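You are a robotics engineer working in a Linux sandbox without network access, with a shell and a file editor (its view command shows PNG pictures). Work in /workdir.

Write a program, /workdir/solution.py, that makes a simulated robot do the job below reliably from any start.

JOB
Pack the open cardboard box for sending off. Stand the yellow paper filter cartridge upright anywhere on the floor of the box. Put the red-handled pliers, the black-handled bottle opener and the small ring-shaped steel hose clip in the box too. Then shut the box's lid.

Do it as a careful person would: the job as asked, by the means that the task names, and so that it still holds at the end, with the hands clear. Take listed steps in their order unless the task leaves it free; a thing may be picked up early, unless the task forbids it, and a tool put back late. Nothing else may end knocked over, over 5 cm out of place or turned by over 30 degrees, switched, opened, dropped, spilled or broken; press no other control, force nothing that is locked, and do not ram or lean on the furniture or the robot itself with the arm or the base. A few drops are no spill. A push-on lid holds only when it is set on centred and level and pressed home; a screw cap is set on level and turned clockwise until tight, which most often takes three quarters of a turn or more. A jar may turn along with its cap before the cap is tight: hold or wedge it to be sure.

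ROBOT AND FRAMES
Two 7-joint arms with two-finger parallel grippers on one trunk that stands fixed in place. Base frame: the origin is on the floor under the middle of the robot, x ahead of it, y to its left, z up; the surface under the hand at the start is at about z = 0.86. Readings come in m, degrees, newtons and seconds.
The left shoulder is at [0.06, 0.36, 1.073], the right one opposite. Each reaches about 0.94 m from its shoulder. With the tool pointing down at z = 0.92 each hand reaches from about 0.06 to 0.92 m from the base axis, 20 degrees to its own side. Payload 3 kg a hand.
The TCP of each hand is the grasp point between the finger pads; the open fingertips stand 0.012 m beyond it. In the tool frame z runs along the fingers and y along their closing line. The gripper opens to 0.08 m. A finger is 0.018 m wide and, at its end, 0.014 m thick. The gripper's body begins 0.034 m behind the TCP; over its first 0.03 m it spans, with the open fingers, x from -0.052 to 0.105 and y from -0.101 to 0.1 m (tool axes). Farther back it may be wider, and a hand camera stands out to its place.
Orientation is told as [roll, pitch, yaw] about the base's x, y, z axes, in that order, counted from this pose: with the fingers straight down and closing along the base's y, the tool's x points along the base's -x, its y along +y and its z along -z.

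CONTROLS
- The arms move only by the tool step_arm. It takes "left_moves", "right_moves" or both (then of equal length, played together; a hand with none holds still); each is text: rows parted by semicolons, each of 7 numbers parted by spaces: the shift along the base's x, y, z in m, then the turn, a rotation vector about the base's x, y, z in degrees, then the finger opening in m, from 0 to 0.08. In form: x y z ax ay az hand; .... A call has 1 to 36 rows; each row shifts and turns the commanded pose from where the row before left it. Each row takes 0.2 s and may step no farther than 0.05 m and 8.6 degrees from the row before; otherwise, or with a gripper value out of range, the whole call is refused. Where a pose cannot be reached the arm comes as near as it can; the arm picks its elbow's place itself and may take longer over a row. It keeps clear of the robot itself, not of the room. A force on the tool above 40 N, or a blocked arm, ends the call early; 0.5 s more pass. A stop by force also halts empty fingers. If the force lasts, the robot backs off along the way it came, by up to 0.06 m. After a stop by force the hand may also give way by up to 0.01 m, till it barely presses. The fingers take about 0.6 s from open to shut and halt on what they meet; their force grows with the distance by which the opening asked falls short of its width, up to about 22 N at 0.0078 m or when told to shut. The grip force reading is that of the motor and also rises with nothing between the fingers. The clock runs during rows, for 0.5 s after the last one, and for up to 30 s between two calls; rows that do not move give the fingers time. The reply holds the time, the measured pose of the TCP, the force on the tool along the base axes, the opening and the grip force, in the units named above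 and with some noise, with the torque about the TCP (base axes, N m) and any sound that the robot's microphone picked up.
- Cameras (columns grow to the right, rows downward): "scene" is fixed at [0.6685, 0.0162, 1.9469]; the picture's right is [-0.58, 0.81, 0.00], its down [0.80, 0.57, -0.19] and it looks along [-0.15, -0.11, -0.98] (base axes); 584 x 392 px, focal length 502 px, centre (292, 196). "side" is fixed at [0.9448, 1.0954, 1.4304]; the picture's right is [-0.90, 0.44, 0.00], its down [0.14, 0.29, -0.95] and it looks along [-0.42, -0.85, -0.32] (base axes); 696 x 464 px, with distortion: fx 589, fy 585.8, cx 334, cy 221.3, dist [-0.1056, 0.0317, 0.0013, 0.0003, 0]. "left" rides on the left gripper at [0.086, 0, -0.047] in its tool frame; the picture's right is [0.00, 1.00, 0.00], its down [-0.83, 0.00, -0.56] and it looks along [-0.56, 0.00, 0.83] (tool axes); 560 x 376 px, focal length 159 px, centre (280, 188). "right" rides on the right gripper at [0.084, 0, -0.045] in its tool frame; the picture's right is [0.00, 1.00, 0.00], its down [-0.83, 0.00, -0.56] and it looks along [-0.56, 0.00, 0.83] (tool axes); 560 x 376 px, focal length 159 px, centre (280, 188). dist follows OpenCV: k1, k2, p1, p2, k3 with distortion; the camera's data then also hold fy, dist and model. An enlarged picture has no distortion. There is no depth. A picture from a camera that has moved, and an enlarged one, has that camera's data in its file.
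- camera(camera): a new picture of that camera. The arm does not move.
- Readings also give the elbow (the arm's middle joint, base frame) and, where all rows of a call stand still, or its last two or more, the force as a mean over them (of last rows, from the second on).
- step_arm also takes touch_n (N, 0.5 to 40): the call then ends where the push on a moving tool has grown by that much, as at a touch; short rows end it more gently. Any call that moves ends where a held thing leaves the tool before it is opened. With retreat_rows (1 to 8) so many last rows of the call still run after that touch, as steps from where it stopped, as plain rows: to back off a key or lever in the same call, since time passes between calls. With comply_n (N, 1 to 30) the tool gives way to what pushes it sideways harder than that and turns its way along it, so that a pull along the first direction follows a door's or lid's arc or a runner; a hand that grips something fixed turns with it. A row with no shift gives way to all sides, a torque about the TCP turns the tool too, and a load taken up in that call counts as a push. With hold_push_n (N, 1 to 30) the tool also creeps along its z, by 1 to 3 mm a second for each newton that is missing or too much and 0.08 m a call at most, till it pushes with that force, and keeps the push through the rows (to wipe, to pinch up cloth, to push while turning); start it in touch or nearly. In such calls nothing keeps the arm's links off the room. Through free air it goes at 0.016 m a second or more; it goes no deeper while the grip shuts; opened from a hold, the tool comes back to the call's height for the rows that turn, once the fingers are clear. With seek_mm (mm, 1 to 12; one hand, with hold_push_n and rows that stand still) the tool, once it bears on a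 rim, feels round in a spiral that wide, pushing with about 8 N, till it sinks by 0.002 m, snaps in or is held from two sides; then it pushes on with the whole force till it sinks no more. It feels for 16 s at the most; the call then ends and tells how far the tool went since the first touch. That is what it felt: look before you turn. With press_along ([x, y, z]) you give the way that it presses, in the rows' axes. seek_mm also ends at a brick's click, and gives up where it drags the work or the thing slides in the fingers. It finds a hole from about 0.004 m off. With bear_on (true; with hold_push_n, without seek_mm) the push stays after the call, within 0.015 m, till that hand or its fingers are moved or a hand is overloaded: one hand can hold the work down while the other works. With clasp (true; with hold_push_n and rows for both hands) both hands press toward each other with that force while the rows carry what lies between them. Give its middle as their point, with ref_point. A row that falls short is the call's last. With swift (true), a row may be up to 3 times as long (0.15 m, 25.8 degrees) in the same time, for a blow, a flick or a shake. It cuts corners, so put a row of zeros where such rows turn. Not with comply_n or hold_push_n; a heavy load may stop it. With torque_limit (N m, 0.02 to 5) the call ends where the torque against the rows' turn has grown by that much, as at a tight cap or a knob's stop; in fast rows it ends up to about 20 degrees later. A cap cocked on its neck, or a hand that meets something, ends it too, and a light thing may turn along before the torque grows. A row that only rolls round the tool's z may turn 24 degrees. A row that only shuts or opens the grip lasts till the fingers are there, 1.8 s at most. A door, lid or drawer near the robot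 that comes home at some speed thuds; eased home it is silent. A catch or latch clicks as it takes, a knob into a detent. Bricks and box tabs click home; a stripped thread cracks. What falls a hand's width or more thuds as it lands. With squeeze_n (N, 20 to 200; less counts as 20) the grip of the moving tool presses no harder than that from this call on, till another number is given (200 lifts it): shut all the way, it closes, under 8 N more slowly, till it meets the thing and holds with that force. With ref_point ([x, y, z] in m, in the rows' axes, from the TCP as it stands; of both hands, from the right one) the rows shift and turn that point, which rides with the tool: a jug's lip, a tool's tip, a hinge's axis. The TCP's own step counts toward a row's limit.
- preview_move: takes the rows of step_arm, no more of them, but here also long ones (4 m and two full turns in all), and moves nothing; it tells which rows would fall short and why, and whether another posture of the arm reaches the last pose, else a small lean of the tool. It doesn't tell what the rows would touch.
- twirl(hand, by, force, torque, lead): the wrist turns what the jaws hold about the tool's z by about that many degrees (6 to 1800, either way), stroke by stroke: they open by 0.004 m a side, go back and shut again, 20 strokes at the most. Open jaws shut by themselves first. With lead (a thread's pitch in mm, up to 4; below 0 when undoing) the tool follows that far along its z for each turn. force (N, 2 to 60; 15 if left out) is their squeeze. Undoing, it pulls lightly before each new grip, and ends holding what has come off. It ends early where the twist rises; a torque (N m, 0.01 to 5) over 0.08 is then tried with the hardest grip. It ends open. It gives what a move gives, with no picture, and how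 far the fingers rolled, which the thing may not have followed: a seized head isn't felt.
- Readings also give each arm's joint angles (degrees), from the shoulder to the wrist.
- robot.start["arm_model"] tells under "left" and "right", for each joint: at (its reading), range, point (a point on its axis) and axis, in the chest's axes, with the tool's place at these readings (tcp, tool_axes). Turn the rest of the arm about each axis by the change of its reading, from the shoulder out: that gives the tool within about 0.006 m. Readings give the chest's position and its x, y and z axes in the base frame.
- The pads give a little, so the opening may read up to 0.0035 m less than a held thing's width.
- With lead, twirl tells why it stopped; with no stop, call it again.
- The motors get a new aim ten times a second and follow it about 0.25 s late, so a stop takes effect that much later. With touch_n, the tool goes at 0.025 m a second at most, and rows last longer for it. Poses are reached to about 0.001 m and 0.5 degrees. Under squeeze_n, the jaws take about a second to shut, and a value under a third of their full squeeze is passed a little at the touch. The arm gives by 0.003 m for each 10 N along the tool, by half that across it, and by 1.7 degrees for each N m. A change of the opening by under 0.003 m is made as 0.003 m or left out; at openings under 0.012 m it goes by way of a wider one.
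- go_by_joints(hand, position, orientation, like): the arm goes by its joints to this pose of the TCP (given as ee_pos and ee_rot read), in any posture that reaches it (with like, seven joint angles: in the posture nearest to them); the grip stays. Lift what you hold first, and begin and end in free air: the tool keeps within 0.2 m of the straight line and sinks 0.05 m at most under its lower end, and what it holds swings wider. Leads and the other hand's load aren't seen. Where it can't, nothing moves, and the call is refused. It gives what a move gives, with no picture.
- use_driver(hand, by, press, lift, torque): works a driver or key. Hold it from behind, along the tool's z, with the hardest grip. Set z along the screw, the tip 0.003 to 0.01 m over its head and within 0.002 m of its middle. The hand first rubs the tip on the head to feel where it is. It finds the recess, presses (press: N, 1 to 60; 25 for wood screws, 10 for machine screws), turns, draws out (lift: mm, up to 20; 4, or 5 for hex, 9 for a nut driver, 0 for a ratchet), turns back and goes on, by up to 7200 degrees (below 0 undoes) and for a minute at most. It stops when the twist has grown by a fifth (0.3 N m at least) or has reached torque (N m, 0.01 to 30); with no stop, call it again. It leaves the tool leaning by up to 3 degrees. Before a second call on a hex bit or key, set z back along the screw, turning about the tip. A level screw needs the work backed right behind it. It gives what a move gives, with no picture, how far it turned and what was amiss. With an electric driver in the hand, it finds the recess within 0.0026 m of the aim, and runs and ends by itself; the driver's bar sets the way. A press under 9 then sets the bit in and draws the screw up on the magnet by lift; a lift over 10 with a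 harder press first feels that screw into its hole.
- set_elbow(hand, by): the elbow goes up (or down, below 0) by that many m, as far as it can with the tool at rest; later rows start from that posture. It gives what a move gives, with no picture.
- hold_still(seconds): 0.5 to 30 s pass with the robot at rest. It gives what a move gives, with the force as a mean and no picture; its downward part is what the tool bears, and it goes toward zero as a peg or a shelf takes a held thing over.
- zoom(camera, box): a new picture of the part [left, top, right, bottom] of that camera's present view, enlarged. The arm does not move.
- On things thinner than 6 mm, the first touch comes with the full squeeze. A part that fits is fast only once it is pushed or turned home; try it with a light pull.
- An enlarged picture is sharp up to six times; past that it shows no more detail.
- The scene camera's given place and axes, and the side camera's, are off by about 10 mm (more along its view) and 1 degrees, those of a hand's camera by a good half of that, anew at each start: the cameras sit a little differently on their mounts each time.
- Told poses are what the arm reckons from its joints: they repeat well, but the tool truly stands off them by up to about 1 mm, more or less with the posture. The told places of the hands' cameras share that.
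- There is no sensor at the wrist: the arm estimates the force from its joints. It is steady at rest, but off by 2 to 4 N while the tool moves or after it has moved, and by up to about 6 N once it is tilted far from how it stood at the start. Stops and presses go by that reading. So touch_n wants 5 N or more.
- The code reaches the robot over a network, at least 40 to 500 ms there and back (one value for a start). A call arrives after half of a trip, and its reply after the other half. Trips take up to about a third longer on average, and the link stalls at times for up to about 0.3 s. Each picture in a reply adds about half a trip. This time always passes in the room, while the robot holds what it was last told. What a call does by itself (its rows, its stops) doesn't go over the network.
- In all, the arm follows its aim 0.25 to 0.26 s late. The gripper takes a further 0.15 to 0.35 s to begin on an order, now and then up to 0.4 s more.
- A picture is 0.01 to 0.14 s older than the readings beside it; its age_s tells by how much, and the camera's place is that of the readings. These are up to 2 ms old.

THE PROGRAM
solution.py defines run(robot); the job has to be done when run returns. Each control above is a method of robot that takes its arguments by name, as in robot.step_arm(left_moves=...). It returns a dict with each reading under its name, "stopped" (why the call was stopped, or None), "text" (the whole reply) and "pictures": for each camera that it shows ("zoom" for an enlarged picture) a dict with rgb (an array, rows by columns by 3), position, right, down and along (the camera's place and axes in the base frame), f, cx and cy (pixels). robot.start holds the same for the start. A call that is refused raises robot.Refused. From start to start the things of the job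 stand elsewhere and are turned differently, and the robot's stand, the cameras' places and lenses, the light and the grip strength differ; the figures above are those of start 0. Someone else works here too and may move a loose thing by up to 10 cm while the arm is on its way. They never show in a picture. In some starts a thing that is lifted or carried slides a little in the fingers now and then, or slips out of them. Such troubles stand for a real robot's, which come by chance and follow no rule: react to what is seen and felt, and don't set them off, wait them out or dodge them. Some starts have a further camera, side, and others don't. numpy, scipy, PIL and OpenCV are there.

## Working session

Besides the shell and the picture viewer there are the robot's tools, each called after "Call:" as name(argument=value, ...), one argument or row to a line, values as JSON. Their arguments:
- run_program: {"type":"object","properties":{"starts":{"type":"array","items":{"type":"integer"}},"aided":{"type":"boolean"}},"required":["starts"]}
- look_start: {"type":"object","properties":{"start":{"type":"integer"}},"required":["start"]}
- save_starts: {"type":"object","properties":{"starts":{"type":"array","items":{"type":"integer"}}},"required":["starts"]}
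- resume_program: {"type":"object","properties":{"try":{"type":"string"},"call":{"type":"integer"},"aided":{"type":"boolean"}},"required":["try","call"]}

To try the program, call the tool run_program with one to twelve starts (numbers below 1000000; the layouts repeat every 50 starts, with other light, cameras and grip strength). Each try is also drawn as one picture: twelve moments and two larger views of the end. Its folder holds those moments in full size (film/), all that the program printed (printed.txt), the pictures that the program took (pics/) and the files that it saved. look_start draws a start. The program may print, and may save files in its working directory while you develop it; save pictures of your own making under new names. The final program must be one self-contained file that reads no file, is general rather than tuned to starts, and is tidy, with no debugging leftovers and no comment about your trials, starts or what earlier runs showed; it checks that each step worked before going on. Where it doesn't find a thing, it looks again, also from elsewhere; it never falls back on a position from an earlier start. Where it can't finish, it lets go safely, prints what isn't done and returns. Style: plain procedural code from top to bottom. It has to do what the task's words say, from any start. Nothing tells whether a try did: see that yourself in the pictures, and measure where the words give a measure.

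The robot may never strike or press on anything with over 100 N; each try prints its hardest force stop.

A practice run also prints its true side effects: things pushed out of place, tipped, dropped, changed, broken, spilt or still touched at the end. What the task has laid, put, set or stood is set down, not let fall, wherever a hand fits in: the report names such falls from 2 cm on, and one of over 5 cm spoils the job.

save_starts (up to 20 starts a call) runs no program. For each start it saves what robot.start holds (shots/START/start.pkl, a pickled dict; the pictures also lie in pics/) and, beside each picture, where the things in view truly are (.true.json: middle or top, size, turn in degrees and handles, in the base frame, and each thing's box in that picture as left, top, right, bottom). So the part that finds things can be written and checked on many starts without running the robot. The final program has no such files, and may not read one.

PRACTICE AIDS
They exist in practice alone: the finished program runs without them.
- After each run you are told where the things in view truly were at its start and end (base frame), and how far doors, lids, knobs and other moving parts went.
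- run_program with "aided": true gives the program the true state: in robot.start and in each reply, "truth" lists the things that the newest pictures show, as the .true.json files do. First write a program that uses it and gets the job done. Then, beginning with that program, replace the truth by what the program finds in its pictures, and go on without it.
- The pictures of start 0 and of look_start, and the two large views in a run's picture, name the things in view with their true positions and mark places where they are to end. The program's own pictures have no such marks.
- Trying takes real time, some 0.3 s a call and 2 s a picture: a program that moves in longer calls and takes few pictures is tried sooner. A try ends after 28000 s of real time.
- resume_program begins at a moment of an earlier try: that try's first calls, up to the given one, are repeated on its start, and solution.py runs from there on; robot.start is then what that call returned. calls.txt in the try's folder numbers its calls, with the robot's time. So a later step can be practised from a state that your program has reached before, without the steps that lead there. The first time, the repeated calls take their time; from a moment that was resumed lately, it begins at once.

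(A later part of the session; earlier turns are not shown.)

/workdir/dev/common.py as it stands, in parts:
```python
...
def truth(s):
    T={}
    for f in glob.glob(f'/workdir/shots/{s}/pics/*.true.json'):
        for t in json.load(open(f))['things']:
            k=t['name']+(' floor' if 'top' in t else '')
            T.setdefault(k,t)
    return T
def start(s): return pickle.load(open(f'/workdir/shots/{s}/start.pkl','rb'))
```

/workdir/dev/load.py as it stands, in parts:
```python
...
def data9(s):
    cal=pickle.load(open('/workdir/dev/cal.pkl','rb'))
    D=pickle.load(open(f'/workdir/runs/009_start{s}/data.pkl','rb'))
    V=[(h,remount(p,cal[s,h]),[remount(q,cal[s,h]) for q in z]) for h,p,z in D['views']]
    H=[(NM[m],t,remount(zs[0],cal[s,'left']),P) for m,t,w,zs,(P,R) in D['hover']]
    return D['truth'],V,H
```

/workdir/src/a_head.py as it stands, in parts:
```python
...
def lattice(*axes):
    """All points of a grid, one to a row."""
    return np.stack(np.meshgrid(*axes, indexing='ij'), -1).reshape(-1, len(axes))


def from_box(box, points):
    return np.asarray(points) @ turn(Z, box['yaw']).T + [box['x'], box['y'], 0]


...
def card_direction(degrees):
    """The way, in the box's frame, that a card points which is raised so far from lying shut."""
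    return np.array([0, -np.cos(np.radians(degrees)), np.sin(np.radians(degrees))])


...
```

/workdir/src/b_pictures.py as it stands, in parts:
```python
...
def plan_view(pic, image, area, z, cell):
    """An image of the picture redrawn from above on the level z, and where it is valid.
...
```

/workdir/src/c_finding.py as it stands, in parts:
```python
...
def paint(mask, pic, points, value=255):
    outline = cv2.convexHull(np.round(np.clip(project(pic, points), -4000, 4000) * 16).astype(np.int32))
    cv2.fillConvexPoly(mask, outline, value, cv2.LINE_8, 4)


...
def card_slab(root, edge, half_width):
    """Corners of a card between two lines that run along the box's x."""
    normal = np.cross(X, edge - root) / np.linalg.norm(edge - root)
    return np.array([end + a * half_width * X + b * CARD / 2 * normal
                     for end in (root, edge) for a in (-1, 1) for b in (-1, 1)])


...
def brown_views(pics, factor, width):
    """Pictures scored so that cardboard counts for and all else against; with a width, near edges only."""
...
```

```bash
cd /workdir && cat dev/lib0.py dev/e5.py dev/e6.py dev/load.py dev/common.py dev/t_det.py dev/t2.py
```

```text
import numpy as np, cv2, json, pickle
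from scipy.spatial.transform import Rotation as Rot
R0=np.diag([-1.,1,-1]); Z=np.array([0,0,1.])
S={}
def note(r):
    if 'left_ee_pos' in r: S['r']=r
    if 'truth' in r:
        for t in r['truth']: S.setdefault('T',{})[t['name']+(' floor' if 'top' in t else '')]=t
    return r
def pose(h):
    r=S['r']; return np.array(r[h+'_ee_pos']), Rot.from_euler('xyz',r[h+'_ee_rot'],degrees=True).as_matrix()@R0
def rot(axis,deg): return Rot.from_rotvec(np.array(axis,float)*np.radians(deg)).as_matrix()
def down(yaw): return rot(Z,yaw)@R0
def rows(h,way,op,step=0.04,turn=8):
    p,R=pose(h); out=[]
    for q,Q in way:
        d=np.array(q)-p; w=np.degrees(Rot.from_matrix(Q@R.T).as_rotvec())
        n=int(max(1,np.ceil(np.linalg.norm(d)/step),np.ceil(np.linalg.norm(w)/turn)))
        out+=[np.r_[d/n,w/n,op]]*n; p,R=np.array(q),Q
    return out
def go(robot,h,way,op,step=0.04,turn=8,**kw):
    rs=rows(h,way,op,step,turn)
    for i in range(0,len(rs),36):
        r=note(getattr(robot,'step_arm')(**{h+'_moves':';'.join(' '.join('%.5f'%x for x in w) for w in rs[i:i+36])},**kw))
        if r['stopped']: print('STOP',r['stopped']); break
    return r
def proj(p,X):
    d=np.array(X)-p['position']; z=d@p['along']
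    return np.array([p['cx']+p['f']*(d@p['right'])/z,p['cy']+p['f']*(d@p['down'])/z])
def zoom_at(robot,cam,X,half):
    p=robot.start['pictures'][cam]; u,v=proj(p,X); h=half*p['f']/np.linalg.norm(np.array(X)-p['position'])
    H,W=p['rgb'].shape[:2]
    return note(robot.zoom(camera=cam,box=[int(max(0,u-h)),int(max(0,v-h*.67)),int(min(W,u+h)),int(min(H,v+h*.67))]))
def boxframe():
    f=S['T']['cardboard box floor']; a=np.radians(f['yaw']); u=np.array([np.cos(a),np.sin(a),0]); v=np.array([-u[1],u[0],0])
    return np.array(f['top'])*[1,1,0],u,v,f['yaw']
def report(tag,h='right'):
    T=S['T']; r=S['r']; o,u,v,_=boxframe(); F=np.array(r[h+'_contact_force'])
    print(tag,'t',r['time_s'],'lid',T['cardboard box lid']['now'],'tuck',T['cardboard box tuck flap']['now'],'front',T.get('cardboard box front flap',{}).get('now'),'box',T['cardboard box floor']['top'],T['cardboard box floor']['yaw'],'F uvz',np.round([F@u,F@v,F[2]],1),r.get('sound',''), [l for l in r['text'].split('\n') if 'sound' in l or 'heard' in l])
def run(robot):
    note(robot.start)
    p,R=pose('left')
    go(robot,'left',[([0.4,0.5,1.25],down(0))],0.08)
    r=note(robot.camera(camera='side')); robot.start['pictures']['side']=r['pictures']['side']; note(robot.camera(camera='scene'))
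    def frame():
        global o,u,v,hinge
        o,u,v,yaw=boxframe(); hinge=o+0.0714*v+0.924*Z
    frame()
    def lidpt(a,r,n):
        a=np.radians(a); return hinge+r*(-v*np.cos(a)+Z*np.sin(a))+n*(v*np.sin(a)+Z*np.cos(a))
    D=down(np.degrees(np.arctan2(-v[1],-v[0])))
    go(robot,'right',[(np.array([0.4,-0.2,1.2]),D)],0.0)
    def at(a):
        c=lidpt(a,0.139,0.0015)
        return c+0.0095*v+(0.012-0.007)*Z,D
    q,Q=at(131); q=q+0.012*v
    go(robot,'right',[(q+0.1*Z,Q),(q,Q)],0.0); report('behind')
    go(robot,'right',[at(a) for a in np.linspace(131,99,8)],0.0,step=0.005); report('at 100')
    frame(); A=S['T']['cardboard box lid']['now']
    def tip(t):
        b=np.radians(A-t); return lidpt(A,0.139,0)+0.033*(-v*np.cos(b)+Z*np.sin(b))+0.0135*Z
    q=pose('right')[0]
    go(robot,'right',[(q+0.005*v,D),(q+0.005*v+0.05*Z,D),(tip(59)+0.02*Z,D),(tip(59)+0.005*Z,D)],0.0,step=0.02); report('over')
    for t in [70,80,90,96,100,103,106]:
        go(robot,'right',[(tip(t),D)],0.0,step=0.003); report('fold %d'%t)
    zoom_at(robot,'side',o+1.0*Z,0.2)
    q=pose('right')[0]
    go(robot,'right',[(q+0.02*Z,D)],0.0); note(robot.hold_still(seconds=2)); report('off')
    frame(); A=S['T']['cardboard box lid']['now']
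    q=at(A)[0]+0.012*v
    go(robot,'right',[(q+0.03*Z,D),(q,D)]+[at(a) for a in np.linspace(A,85,4)],0.0,step=0.008); report('85')
    def at2(a):
        return lidpt(a,0.125,0.0015)+0.009*v+0.012*Z,D
    go(robot,'right',[at2(a) for a in np.linspace(80,25,10)],0.0,step=0.008); report('at 25')
    for a in [18,15,13,11,8,5,2,0,-1]:
        go(robot,'right',[at2(a)],0.0,step=0.003); report('at %d'%a)
        if a in (15,11): zoom_at(robot,'side',o+0.92*Z-0.07*v,0.14)
    go(robot,'right',[(pose('right')[0]+0.15*Z,D)],0.0); note(robot.hold_still(seconds=5)); report('end')
    zoom_at(robot,'side',o+0.92*Z-0.03*v,0.15)
def tiles(robot,h,p,x0,x1,y0,y1,nx,ny,z=0.87):
    out=[]; H,W=p['rgb'].shape[:2]
    for i in range(nx):
        for j in range(ny):
            xs=x0+(x1-x0)*np.array([i,i+1])/nx; ys=y0+(y1-y0)*np.array([j,j+1])/ny
            q=np.array([proj(p,[x,y,z]) for x in xs for y in ys])
            a=np.clip(np.floor(q.min(0))-2,0,[W,H]); b=np.clip(np.ceil(q.max(0))+2,0,[W,H])
            out.append(robot.zoom(camera=h,box=[int(a[0]),int(a[1]),int(b[0]),int(b[1])])['pictures']['zoom'])
    return out
def run(robot):
    note(robot.start); D={'views':[],'hover':[],'truth':dict(S['T'])}
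    def view(h,P,yaw,reg=None):
        go(robot,h,[(np.array(P),down(yaw))],0.08)
        p=note(robot.camera(camera=h))['pictures'][h]
        D['views'].append((h,p,tiles(robot,h,p,*reg) if reg else []))
    go(robot,'right',[([0.45,-0.55,1.27],down(0))],0.08)
    view('left',[0.55,0.40,1.27],0,(0.34,0.82,0.17,0.62,2,2))
    view('left',[0.55,0.02,1.27],0,(0.34,0.82,-0.22,0.23,2,2))
    view('left',[0.6,0.2,1.2],-90,(0.4,0.8,0.0,0.45,1,1))
    rs=np.random.RandomState(1)
    for n in ['new filter element','pliers','bottle opener','hose clip']:
        note(robot.camera(camera='scene'))
        c=np.array(S['T'][n]['centre']); yaw=rs.uniform(-100,20)
        b=np.array(S['T']['cardboard box floor']['top'])
        zs=[1.12]+([1.0,0.95] if np.linalg.norm((c-b)[:2])>0.3 else [])
        for z in zs:
            if z==1.12: go(robot,'left',[(np.r_[c[:2],1.2],down(yaw))],0.08)
            go(robot,'left',[(np.r_[c[:2],max(z,c[2]+0.08)],down(yaw))],0.08)
            p=note(robot.camera(camera='left'))['pictures']['left']
            t=S['T'][n]; c=np.array(t['centre']); r=0.1 if n in('pliers','bottle opener') else 0.06
            D['hover'].append((n,t,p,tiles(robot,'left',p,c[0]-r,c[0]+r,c[1]-r,c[1]+r,1,1),pose('left')))
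        go(robot,'left',[(np.r_[c[:2],1.2],down(yaw))],0.08)
    go(robot,'left',[([0.45,0.55,1.27],down(0))],0.08)
    view('right',[0.55,-0.42,1.27],0,(0.36,0.86,-0.55,0.05,1,1))
    view('right',[0.55,-0.02,1.27],0,(0.36,0.86,-0.5,0.3,1,2))
    view('right',[0.66,-0.2,1.24],90,(0.36,0.86,-0.45,0.15,1,1))
    D['end']=dict(S['T'])
    pickle.dump(D,open('data.pkl','wb'))
import pickle,time,sys,glob,json
for f in sorted(glob.glob('/workdir/src/[a-c]_*.py')): exec(open(f).read())
np.set_printoptions(precision=1,suppress=True,linewidth=170)
NM={'new filter element':'filter','pliers':'pliers','bottle opener':'opener','hose clip':'clip'}
def mine(n,t):
    off={'pliers':[0,.007,0],'clip':[.0005,.0055,0]}.get(n,[0,0,0])
    return np.array(t['centre'])+turn(Z,t['yaw'])@off, t['yaw']-(90 if n=='clip' else 0)
def rep(n,t,f):
    if not f or 'at' not in f: return 'none'
    c,y=mine(n,t); return '%.2f %s %.0f%s'%(f['score'],(f['at']-c)[:2]*1000,wrap(f['yaw']-y)*(n!='filter'),' L' if n=='filter' and f['lying'] else '')
def data9(s):
    cal=pickle.load(open('/workdir/dev/cal.pkl','rb'))
    D=pickle.load(open(f'/workdir/runs/009_start{s}/data.pkl','rb'))
    V=[(h,remount(p,cal[s,h]),[remount(q,cal[s,h]) for q in z]) for h,p,z in D['views']]
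    H=[(NM[m],t,remount(zs[0],cal[s,'left']),P) for m,t,w,zs,(P,R) in D['hover']]
    return D['truth'],V,H
import json, pickle, glob, os, numpy as np, cv2
def truth(s):
    T={}
    for f in glob.glob(f'/workdir/shots/{s}/pics/*.true.json'):
        for t in json.load(open(f))['things']:
            k=t['name']+(' floor' if 'top' in t else '')
            T.setdefault(k,t)
    return T
def start(s): return pickle.load(open(f'/workdir/shots/{s}/start.pkl','rb'))
import pickle,time,sys
for f in ['a_head','b_pictures','c_finding']: exec(open(f'/workdir/src/{f}.py').read())
np.set_printoptions(precision=1,suppress=True,linewidth=150)
cal=pickle.load(open('/workdir/dev/cal.pkl','rb'))
NM={'new filter element':'filter','pliers':'pliers','bottle opener':'opener','hose clip':'clip'}
def mine(n,t):
    off={'pliers':[0,.007,0],'clip':[.0005,.0055,0]}.get(n,[0,0,0])
    return np.array(t['centre'])+turn(Z,t['yaw'])@off, t['yaw']-(90 if n=='clip' else 0)
def find(n,pics,area): return find_filter(pics,area,BENCH) if n=='filter' else find_flat(n,pics,area,BENCH)
def rep(n,t,f):
    if 'at' not in f: return 'none'
    c,y=mine(n,t); return '%.2f %s %.0f%s'%(f['score'],(f['at']-c)[:2]*1000,wrap(f['yaw']-y)*(n!='filter'),' L' if n=='filter' and f['lying'] else '')
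for s in [3,6,9,58]:
    D=pickle.load(open(f'/workdir/runs/009_start{s}/data.pkl','rb'))
    V=[(h,remount(p,cal[s,h]),[remount(q,cal[s,h]) for q in z]) for h,p,z in D['views']]
    t0=time.time(); b=find_box([v[1] for v in V[3:]]); f=D['truth']['cardboard box floor']
    def rb(b): return np.array([1000*(b['x']-f['top'][0]),1000*(b['y']-f['top'][1]),wrap(b['yaw']-f['yaw']),b['lid'],b['flap'],100*b['score']])
    print(s,'box',rb(b),round(time.time()-t0,1),rb(refine_box(sum([v[2] for v in V[3:]],[]),b)))
    for N,n in NM.items():
        t0=time.time()
        print('  ',n,'survey',[rep(n,D['truth'][N],find(n,V[k][2],a)) for k,a in enumerate([(0.34,0.82,0.1,0.62),(0.34,0.82,-0.22,0.3)])],round(time.time()-t0,1),end=' hover ')
        for m,t,w,zs,(P,R) in D['hover']:
            if m==N:
                c=t['centre']; print('|',rep(n,t,find(n,[remount(zs[0],cal[s,'left'])],(c[0]-.12,c[0]+.12,c[1]-.12,c[1]+.12))),end=' ')
        print()
exec(open('/workdir/dev/load.py').read())
DS={s:data9(s) for s in [3,6,9,58]}
for lev in [0.012,0.009,0.006]:
    FLAT_HEIGHT['opener']=lev; o=[]
    for s,(T,V,H) in DS.items():
        for n,t,p,P in H:
            if n=='opener' and P[2]<1.05:
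                c=t['centre']; o.append(rep(n,t,find_flat(n,[p],(c[0]-.1,c[0]+.1,c[1]-.1,c[1]+.1),BENCH)))
    print(lev,o)
ims=[]
for s,(T,V,H) in DS.items():
    f=T['cardboard box floor']; b=dict(x=f['top'][0],y=f['top'][1],yaw=f['yaw'],lid=130.1,flap=59)
    p=V[5][2][0]; im=p['rgb'][:,:,::-1].copy(); m=box_outline(p,im.shape[:2],b)
    br=cv2.cvtColor((brownness(p['rgb'])*255).astype('u1'),cv2.COLOR_GRAY2BGR)
    e=cv2.morphologyEx(m,cv2.MORPH_GRADIENT,np.ones((2,2)))>0; br[e]=(0,0,255)
    c=project(p,from_box(b,[0,0.04,0.96])).astype(int); x0=np.clip(c[0]-140,0,280); y0=np.clip(c[1]-140,0,96)
    ims.append(np.vstack([cv2.resize(a[y0:y0+280,x0:x0+280],(430,430)) for a in (im,br)]))
    n,t,p,P=H[0]; r=blur(p['rgb'],0.8); q=project(p,t['centre']).astype(int); w=r[q[1]-60:q[1]+60,q[0]-60:q[0]+60].reshape(-1,3)
    k=w[(w[:,0]-w[:,2])/(w[:,0]+10)>0.35]; print(s,'filter',np.percentile(k,[20,50,80],axis=0).round(0).tolist(),np.percentile((k[:,1]-k[:,2])/(k[:,0]+10),[20,50,80]).round(2)*100)
    p=V[5][2][0]; k=blur(p['rgb'],.8)[cv2.erode(m,disc(4))>0]; print('  box',np.percentile(k,[2,50,98],axis=0).round(0).tolist(),np.percentile((k[:,1]-k[:,2])/(k[:,0]+10),[2,50,98]).round(2)*100)
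cv2.imwrite('/workdir/dev/m.png',np.hstack(ims))
```

View /workdir/dev/m.png

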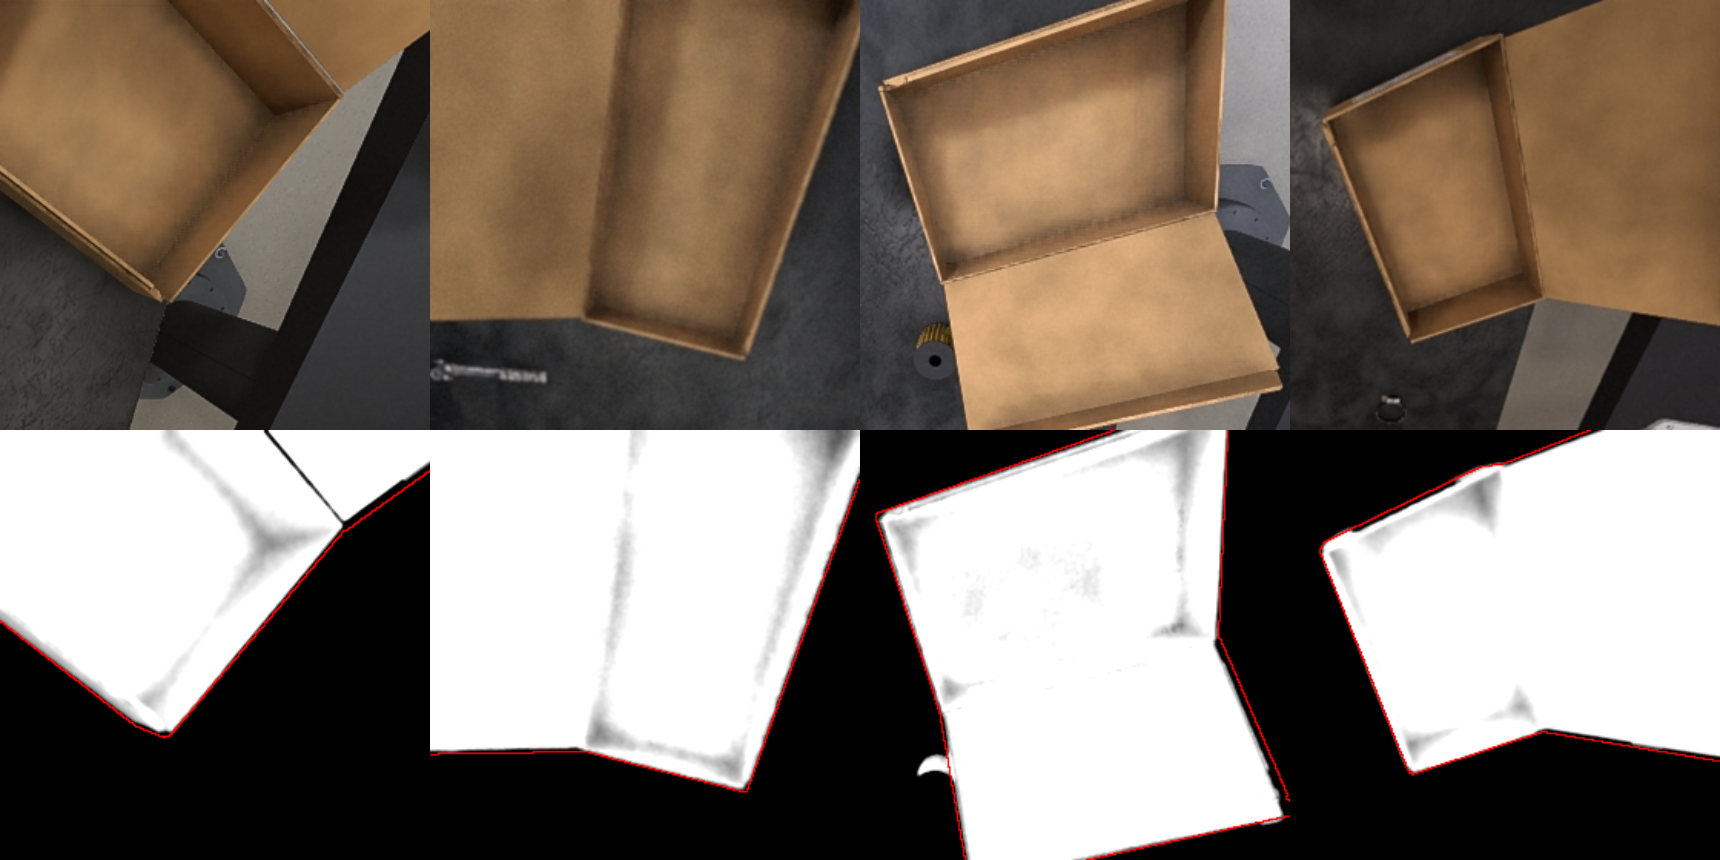

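```bash
cd /workdir && cat dev/e3.py && python3 -c "
import pickle,json
s=pickle.load(open('shots/2/start.pkl','rb'))
print([k for k in s])
import pprint; pprint.pprint(s['arm_model'],width=200,compact=True)
print(open('shots/2/pics/000_scene.true.json').read()[:3000])
"
```

```text
def wrap(a,lo): return (a-lo)%360+lo
def yaw_of(R): return np.degrees(np.arctan2(-R[1,0],-R[0,0]))
def carry(robot,h,p,Q,op,lo=-215):
    p0,Q0=pose(h); a=wrap(yaw_of(Q0),lo); b=wrap(yaw_of(Q),lo); n=int(abs(b-a)//60)+1
    return go(robot,h,[(p0+(p-p0)*k/n,down(a+(b-a)*k/n)) for k in range(1,n)]+[(p,Q)],op)
def show(n):
    t=S['T'][n]; o,u,v,yaw=boxframe(); c=np.array(t['centre']); r=S['r']
    print('  ',n,'uv',np.round([(c-o)@u,(c-o)@v,c[2]],3),'yaw',wrap(t['yaw']-yaw,-180),'tilt',t['tilt'],t['foot_top_z'],'op',r['left_opening'],r['left_grasp_force'],'F',r.get('left_mean force'),r['left_wrist_torque'],'box',S['T']['cardboard box floor']['top'],S['T']['cardboard box lid']['now'])
def run(robot):
    note(robot.start); h='left'
    go(robot,'right',[([0.35,-0.6,1.25],down(0))],0.08)
    o,u,v,yaw=boxframe()
    for n,gx,gz,w,(pu,pv,pa,pz) in [('new filter element',0,0.904,0.044,(0.07,0.03,None,0.9065)),('pliers',0.05,0.875,0.024,(0.05,-0.025,-22,0.892)),('bottle opener',-0.01,0.878,0.02,(-0.04,-0.027,160,0.892)),('hose clip',0,0.876,0.042,(0.015,0.035,None,0.893))]:
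        t=S['T'][n]; c=np.array(t['centre']); a=np.radians(t['yaw']); e=np.array([np.cos(a),np.sin(a),0]); e2=np.array([-e[1],e[0],0])
        g=c+gx*e; g[2]=gz
        gy=wrap(t['yaw'],-90) if wrap(t['yaw'],-90)<90 else wrap(t['yaw'],-90)-180
        py=yaw+pa+gy-t['yaw'] if pa is not None else yaw+90+180
        if n=='hose clip': g+=0.008*e2; gy=wrap(t['yaw']+90,-90) if wrap(t['yaw']+90,-90)<90 else wrap(t['yaw']+90,-90)-180; gy=gy+90 if gy<0 else gy-90
        if pa is None: py=yaw+90
        carry(robot,h,np.r_[g[:2],1.12],down(gy),min(0.08,w+0.03))
        note(robot.hold_still(seconds=1)); note(robot.camera(camera='left')); show(n)
        go(robot,h,[(g,down(gy))],min(0.08,w+0.03),step=0.02)
        go(robot,h,[(g,down(gy))],0.0); show(n)
        go(robot,h,[(np.r_[g[:2],1.12],down(gy))],0.0,step=0.02)
        note(robot.hold_still(seconds=1)); note(robot.camera(camera='left')); show(n); ww=S['r']['left_opening']
        q=o+pu*u+pv*v+pz*Z
        carry(robot,h,np.r_[q[:2],1.12],down(py),0.0); print(py,pose(h)[0]-q,S['r']['left_joint angles'])
        go(robot,h,[(q+0.03*Z,down(py))],0.0,step=0.02)
        go(robot,h,[(q,down(py))],0.0,touch_n=6); zoom_at(robot,'side',o+0.92*Z,0.17); show(n); print(pose(h)[0]-q)
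        go(robot,h,[pose(h)],ww+0.008); go(robot,h,[(np.r_[q[:2],1.12],down(py))],ww+0.008,step=0.02)
        note(robot.camera(camera='left')); show(n)
    carry(robot,h,np.array([0.4,0.5,1.25]),down(0),0.08)
    zoom_at(robot,'scene',o+0.9*Z,0.2)
['stopped', 'text', 'time_s', 'left_ee_pos', 'left_ee_rot', 'left_contact_force', 'left_wrist_torque', 'left_opening', 'left_grasp_force', 'left_joint angles', 'left_elbow', 'right_ee_pos', 'right_ee_rot', 'right_contact_force', 'right_wrist_torque', 'right_opening', 'right_grasp_force', 'right_joint angles', 'right_elbow', 'chest position', 'chest axes', 'pictures', 'arm_model']
{'left': {'at': [16.05, -18.93, 9.29, 110.38, 2.99, 88.32, 24.74],
          'axis': [[0.0, 0.0, -1.0], [0.2765, 0.961, 0.0], [0.3118, -0.0897, -0.9459], [0.4196, 0.9062, 0.0523], [-0.9077, 0.4186, 0.0293], [0.4187, 0.9081, 0.0002], [-0.0001, -0.0002, 1.0]],
          'point': [[0.06, 0.36, 0.0], [0.06, 0.36, 0.0], [-0.0385, 0.3883, 0.2989], [0.0318, 0.3543, 0.3253], [0.3808, 0.1886, 0.3964], [0.3808, 0.1886, 0.3964], [0.4607, 0.1518, 0.2894]],
          'range': [[-164.0, 164.0], [-99.0, 99.0], [-164.0, 164.0], [6.0, 174.0], [-164.0, 164.0], [-33.0, 179.0], [-209.0, 119.0]],
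          'slides': [False, False, False, False, False, False, False],
          'tcp': [0.4607, 0.1518, 0.1894],
          'tool_axes': [[-1.0, 0.0002, -0.0001], [0.0002, 1.0, 0.0002], [0.0001, 0.0002, -1.0]]},
 'right': {'at': [7.41, -14.77, 9.69, 105.83, 2.47, 88.71, 16.74],
           'axis': [[0.0, 0.0, 1.0], [-0.1289, 0.9917, 0.0], [-0.2528, -0.0329, 0.967], [-0.2885, 0.9565, -0.0429], [0.9574, 0.2878, -0.022], [-0.2878, 0.9577, 0.0002], [0.0003, 0.0003, -1.0]],
           'point': [[0.06, -0.36, 0.0], [0.06, -0.36, 0.0], [-0.0199, -0.3704, 0.3056], [0.0563, -0.3465, 0.3263], [0.4247, -0.2321, 0.4002], [0.4247, -0.2321, 0.4002], [0.509, -0.2067, 0.2933]],
           'range': [[-164.0, 164.0], [-99.0, 99.0], [-164.0, 164.0], [6.0, 174.0], [-164.0, 164.0], [-33.0, 179.0], [-209.0, 119.0]],
           'slides': [False, False, False, False, False, False, False],
           'tcp': [0.509, -0.2067, 0.1933],
           'tool_axes': [[-1.0, 0.0003, -0.0003], [0.0003, 1.0, 0.0003], [0.0003, 0.0003, -1.0]]}}
{"time_s": 0.0, "things": [{"name": "new filter element", "centre": [0.479, 0.069, 0.885], "size": [0.044, 0.044, 0.05], "yaw": 36.0, "tilt": 0, "foot_top_z": [0.86, 0.91], "box": [281, 247, 298, 269]}, {"name": "cardboard box", "top": [0.576, -0.176, 0.862], "size": [0.23, 0.132], "yaw": 94.0}, {"name": "pliers", "centre": [0.496, 0.298, 0.868], "size": [0.173, 0.04, 0.016], "yaw": -138.0, "tilt": 1, "foot_top_z": [0.858, 0.877], "handles": [[0.532, 0.319, 0.867]], "box": [353, 272, 390, 339]}, {"name": "bottle opener", "centre": [0.66, 0.134, 0.872], "size": [0.14, 0.041, 0.023], "yaw": 137.0, "tilt": 0, "foot_top_z": [0.86, 0.883], "handles": [[0.683, 0.112, 0.871]], "box": [254, 320, 311, 353]}, {"name": "hose clip", "centre": [0.668, 0.023, 0.866], "size": [0.042, 0.049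, 0.012], "yaw": 94.0, "tilt": 0, "foot_top_z": [0.86, 0.872], "box": [231, 310, 249, 333]}, {"name": "cardboard box lid", "centre": [0.46, -0.185, 0.977], "handles": [[0.415, -0.189, 1.03]], "moves": "turns", "axis": [0.08, -1.0, 0.0], "pivot": [0.505, -0.182, 0.924], "now": 130.1, "shut_open": [0.0, 170.0], "box": [154, 169, 247, 238]}, {"name": "cardboard box tuck flap", "centre": [0.422, -0.19, 1.048], "handles": [[0.427, -0.188, 1.063]], "moves": "turns", "axis": [-0.08, 1.0, 0.0], "pivot": [0.415, -0.189, 1.03], "now": 59.0, "shut_open": [0.0, 100.0], "box": [185, 168, 244, 190]}, {"name": "cardboard box", "centre": [0.576, -0.176, 0.891], "size": [0.236, 0.143, 0.062], "yaw": 94.0, "tilt": 0, "foot_top_z": [0.86, 0.922], "box": [126, 207, 241, 296]}, {"name": "cardboard box front flap", "centre": [0.649, -0.17, 0.89], "handles": [[0.649, -0.17, 0.915]], "moves": "turns", "axis": [-0.08, 1.0, 0.0], "pivot": [0.649, -0.17, 0.862], "now": 0.0, "shut_open": [0.0, 88.0], "box": [128, 260, 216, 297]}]}
```

```bash
cd /workdir && cat dev/mont.py && cat > dev/v5.py <<'EOF'
exec(open('/workdir/dev/load.py').read()); exec(open('/workdir/dev/common.py').read())
import sys
ims=[]
for s in range(int(sys.argv[1]),int(sys.argv[2])):
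    S=start(s); p=S['pictures']['scene']
    p={k:(np.array(v) if k in('position','right','down','along') else v) for k,v in p.items()}
    im,valid=plan_view(p,p['rgb'],(0.3,1.1,-0.65,0.65),0.87,0.003)
    im=(255*(im/255.)**0.7).astype('u1')[::-1,::-1,::-1].copy()
    cv2.putText(im,str(s),(4,18),0,0.6,(0,255,255),2); ims.append(im)
rows=[np.hstack(ims[i:i+4]) for i in range(0,len(ims),4)]
cv2.imwrite('/workdir/dev/m.png',np.vstack(rows))
EOF
python3 dev/v5.py 0 16
```

```text
#!/usr/bin/env python3
# usage: mont.py out cols width files...
import sys, cv2, numpy as np, os
out, cols, w = sys.argv[1], int(sys.argv[2]), int(sys.argv[3])
ims=[]
for f in sys.argv[4:]:
    im=cv2.imread(f)
    if im is None: continue
    h=int(w*0.672)
    s=min(w/im.shape[1],h/im.shape[0]); im=cv2.resize(im,(int(im.shape[1]*s),int(im.shape[0]*s)),interpolation=cv2.INTER_AREA)
    c=np.zeros((h,w,3),np.uint8); c[:im.shape[0],:im.shape[1]]=im
    p=f.split('/'); lab=os.path.basename(f)[:-4]
    r=[x for x in p if '_start' in x]
    cv2.putText(c,(r[0]+' ' if r else '')+lab,(3,14),0,0.45,(0,255,255),1); ims.append(c)
while len(ims)%cols: ims.append(ims[0]*0)
cv2.imwrite(out,np.vstack([np.hstack(ims[i:i+cols]) for i in range(0,len(ims),cols)]))
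```

View /workdir/dev/m.png

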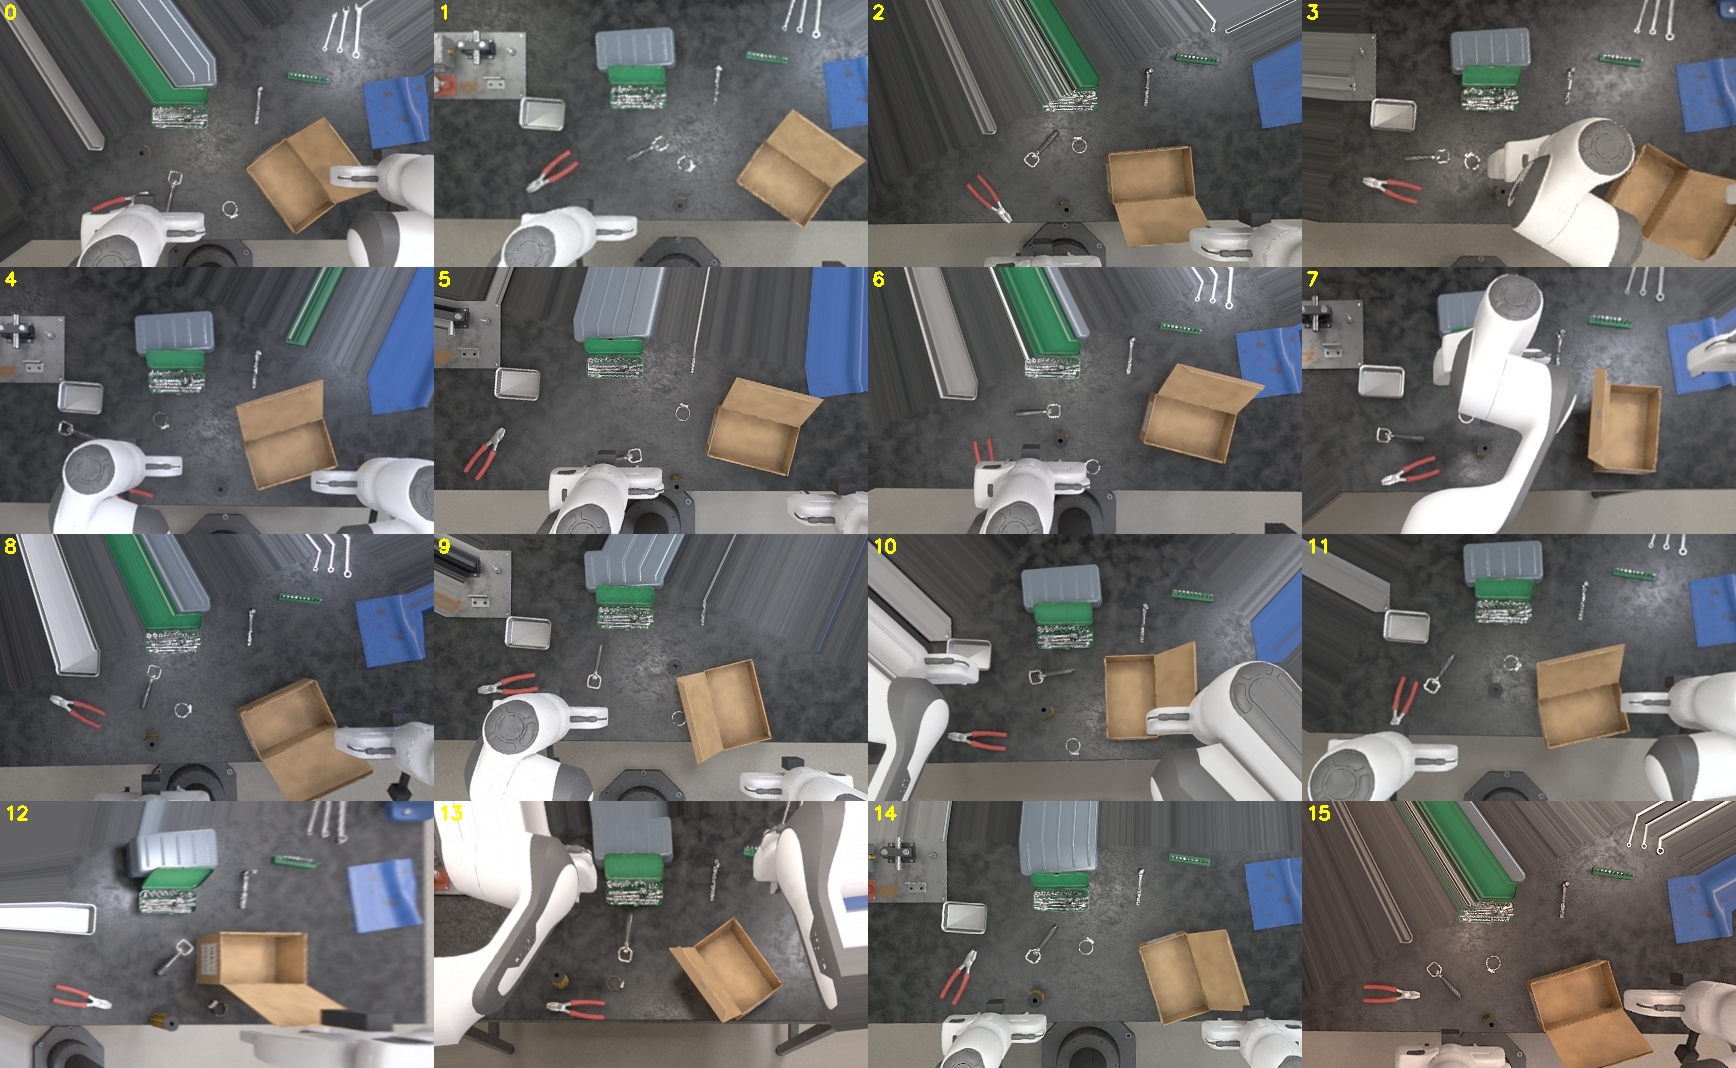

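```bash
cd /workdir && cat > dev/t3.py <<'EOF'
exec(open('/workdir/dev/load.py').read()); exec(open('/workdir/dev/common.py').read())
o=[]
for s in range(30):
    T=truth(s); f=T['cardboard box floor']; b=dict(x=f['top'][0],y=f['top'][1],yaw=f['yaw'])
    d=lambda p,h: np.linalg.norm(from_box(b,p)[:2]-[.06,.36*h])
    o.append('%d:%.2f/%.2f/%.2f|%.2f'%(s,d([0,.185,0],-1),min(d([.07,.185,0],-1),d([-.07,.185,0],-1)),d([0,-.06,0],-1),d([0,-.02,0],1)))
print(' '.join(o))
DS={s:data9(s) for s in [3,6,9,58]}
def outline(pic,shape,box,P):
    mask=np.zeros(shape,np.uint8)
    edge=HINGE+P['lid']*card_direction(box['lid'])
    flap=card_slab(edge,edge+P['flap']*card_direction(box['lid']-box['flap']),P['fw']); flap[4:,0]*=P['taper']
    body=np.vstack([lattice([-P['bx'],P['bx']],[-P['by'],P['by']],[BENCH,P['rim']]),lattice([-P['bx'],P['bx']],[-P['fr']],[BENCH,P['frz']])])
    for part in (body,card_slab(HINGE,edge,P['lw']),flap): paint(mask,pic,from_box(box,part))
    return mask
for s,(T,V,H) in DS.items():
    f=T['cardboard box floor']; b=dict(x=f['top'][0],y=f['top'][1],yaw=f['yaw'],lid=130.1,flap=59)
    views=brown_views(sum([v[2] for v in V[3:]],[]),1,3)
    P=dict(lid=.139,flap=.036,fw=.113,taper=.94,bx=.118,by=.0715,rim=.922,fr=.0746,frz=.917,lw=.116,x=b['x'],y=b['y'],yaw=b['yaw']); P0=dict(P)
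    for it in range(3):
        for k in P:
            st={'taper':.01,'yaw':.2}.get(k,.0005); c=[]
            for d in range(-4,5):
                Q=dict(P); Q[k]+=d*st; bb=dict(b,x=Q['x'],y=Q['y'],yaw=Q['yaw'])
                c.append(sum(sc[outline(p,sc.shape,bb,Q)>0].sum() for p,sc in views)-1e-3*abs(d))
            P[k]+=(np.argmax(c)-4)*st
    print(s,{k:round(float(v-(P0[k] if k in('x','y','yaw') else 0)),4) for k,v in P.items()})
EOF
python3 dev/t3.py
```

```text
0:0.60/0.55/0.49|0.74 1:0.65/0.62/0.44|0.87 2:0.37/0.35/0.61|0.76 3:0.40/0.33/0.50|0.83 4:0.70/0.70/0.45|0.71 5:0.71/0.70/0.48|0.83 6:0.75/0.74/0.52|0.85 7:0.61/0.56/0.53|0.84 8:0.36/0.36/0.60|0.74 9:0.55/0.49/0.55|0.85 10:0.55/0.48/0.61|0.73 11:0.71/0.70/0.46|0.72 12:0.48/0.44/0.69|0.73 13:0.48/0.41/0.55|0.81 14:0.58/0.52/0.51|0.80 15:0.35/0.35/0.59|0.72 16:0.72/0.72/0.47|0.86 17:0.34/0.28/0.49|0.80 18:0.57/0.50/0.59|0.74 19:0.30/0.26/0.52|0.72 20:0.65/0.60/0.51|0.79 21:0.49/0.43/0.65|0.73 22:0.35/0.32/0.57|0.83 23:0.44/0.37/0.54|0.78 24:0.69/0.65/0.49|0.75 25:0.68/0.61/0.68|0.76 26:0.51/0.44/0.64|0.90 27:0.50/0.43/0.48|0.87 28:0.36/0.32/0.56|0.79 29:0.73/0.68/0.62|0.91
3 {'lid': 0.138, 'flap': 0.031, 'fw': 0.1115, 'taper': 0.9, 'bx': 0.118, 'by': 0.07, 'rim': 0.922, 'fr': 0.0741, 'frz': 0.919, 'lw': 0.1145, 'x': 0.0, 'y': -0.0005, 'yaw': 0.6}
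6 {'lid': 0.138, 'flap': 0.038, 'fw': 0.11, 'taper': 0.88, 'bx': 0.117, 'by': 0.069, 'rim': 0.9225, 'fr': 0.0726, 'frz': 0.9215, 'lw': 0.1145, 'x': 0.0, 'y': 0.0, 'yaw': 0.4}
9 {'lid': 0.14, 'flap': 0.036, 'fw': 0.1075, 'taper': 0.86, 'bx': 0.116, 'by': 0.0685, 'rim': 0.923, 'fr': 0.0726, 'frz': 0.918, 'lw': 0.1145, 'x': -0.0005, 'y': 0.0, 'yaw': -0.6}
58 {'lid': 0.138, 'flap': 0.038, 'fw': 0.1095, 'taper': 0.88, 'bx': 0.1185, 'by': 0.073, 'rim': 0.922, 'fr': 0.0746, 'frz': 0.9185, 'lw': 0.1145, 'x': 0.0, 'y': 0.0, 'yaw': 0.0}
```

```bash
cd /workdir && ls runs/008_start2/pics runs/006_start2/pics | grep png | tr '\n' ' '; dev/mont.py dev/m.png 3 560 runs/006_start2/pics/022_left.png runs/006_start2/pics/085_zoom.png $(ls runs/008_start2/pics/*zoom.png)
```

```text
000_left.png 000_right.png 000_scene.png 000_side.png 005_left.png 012_left.png 017_zoom.png 022_left.png 026_left.png 033_left.png 038_zoom.png 042_left.png 046_left.png 054_left.png 059_zoom.png 063_left.png 067_left.png 074_left.png 079_zoom.png 082_left.png 085_zoom.png 065_left.png 068_side.png 069_scene.png 083_zoom.png 092_zoom.png 095_zoom.png 105_zoom.png 
```

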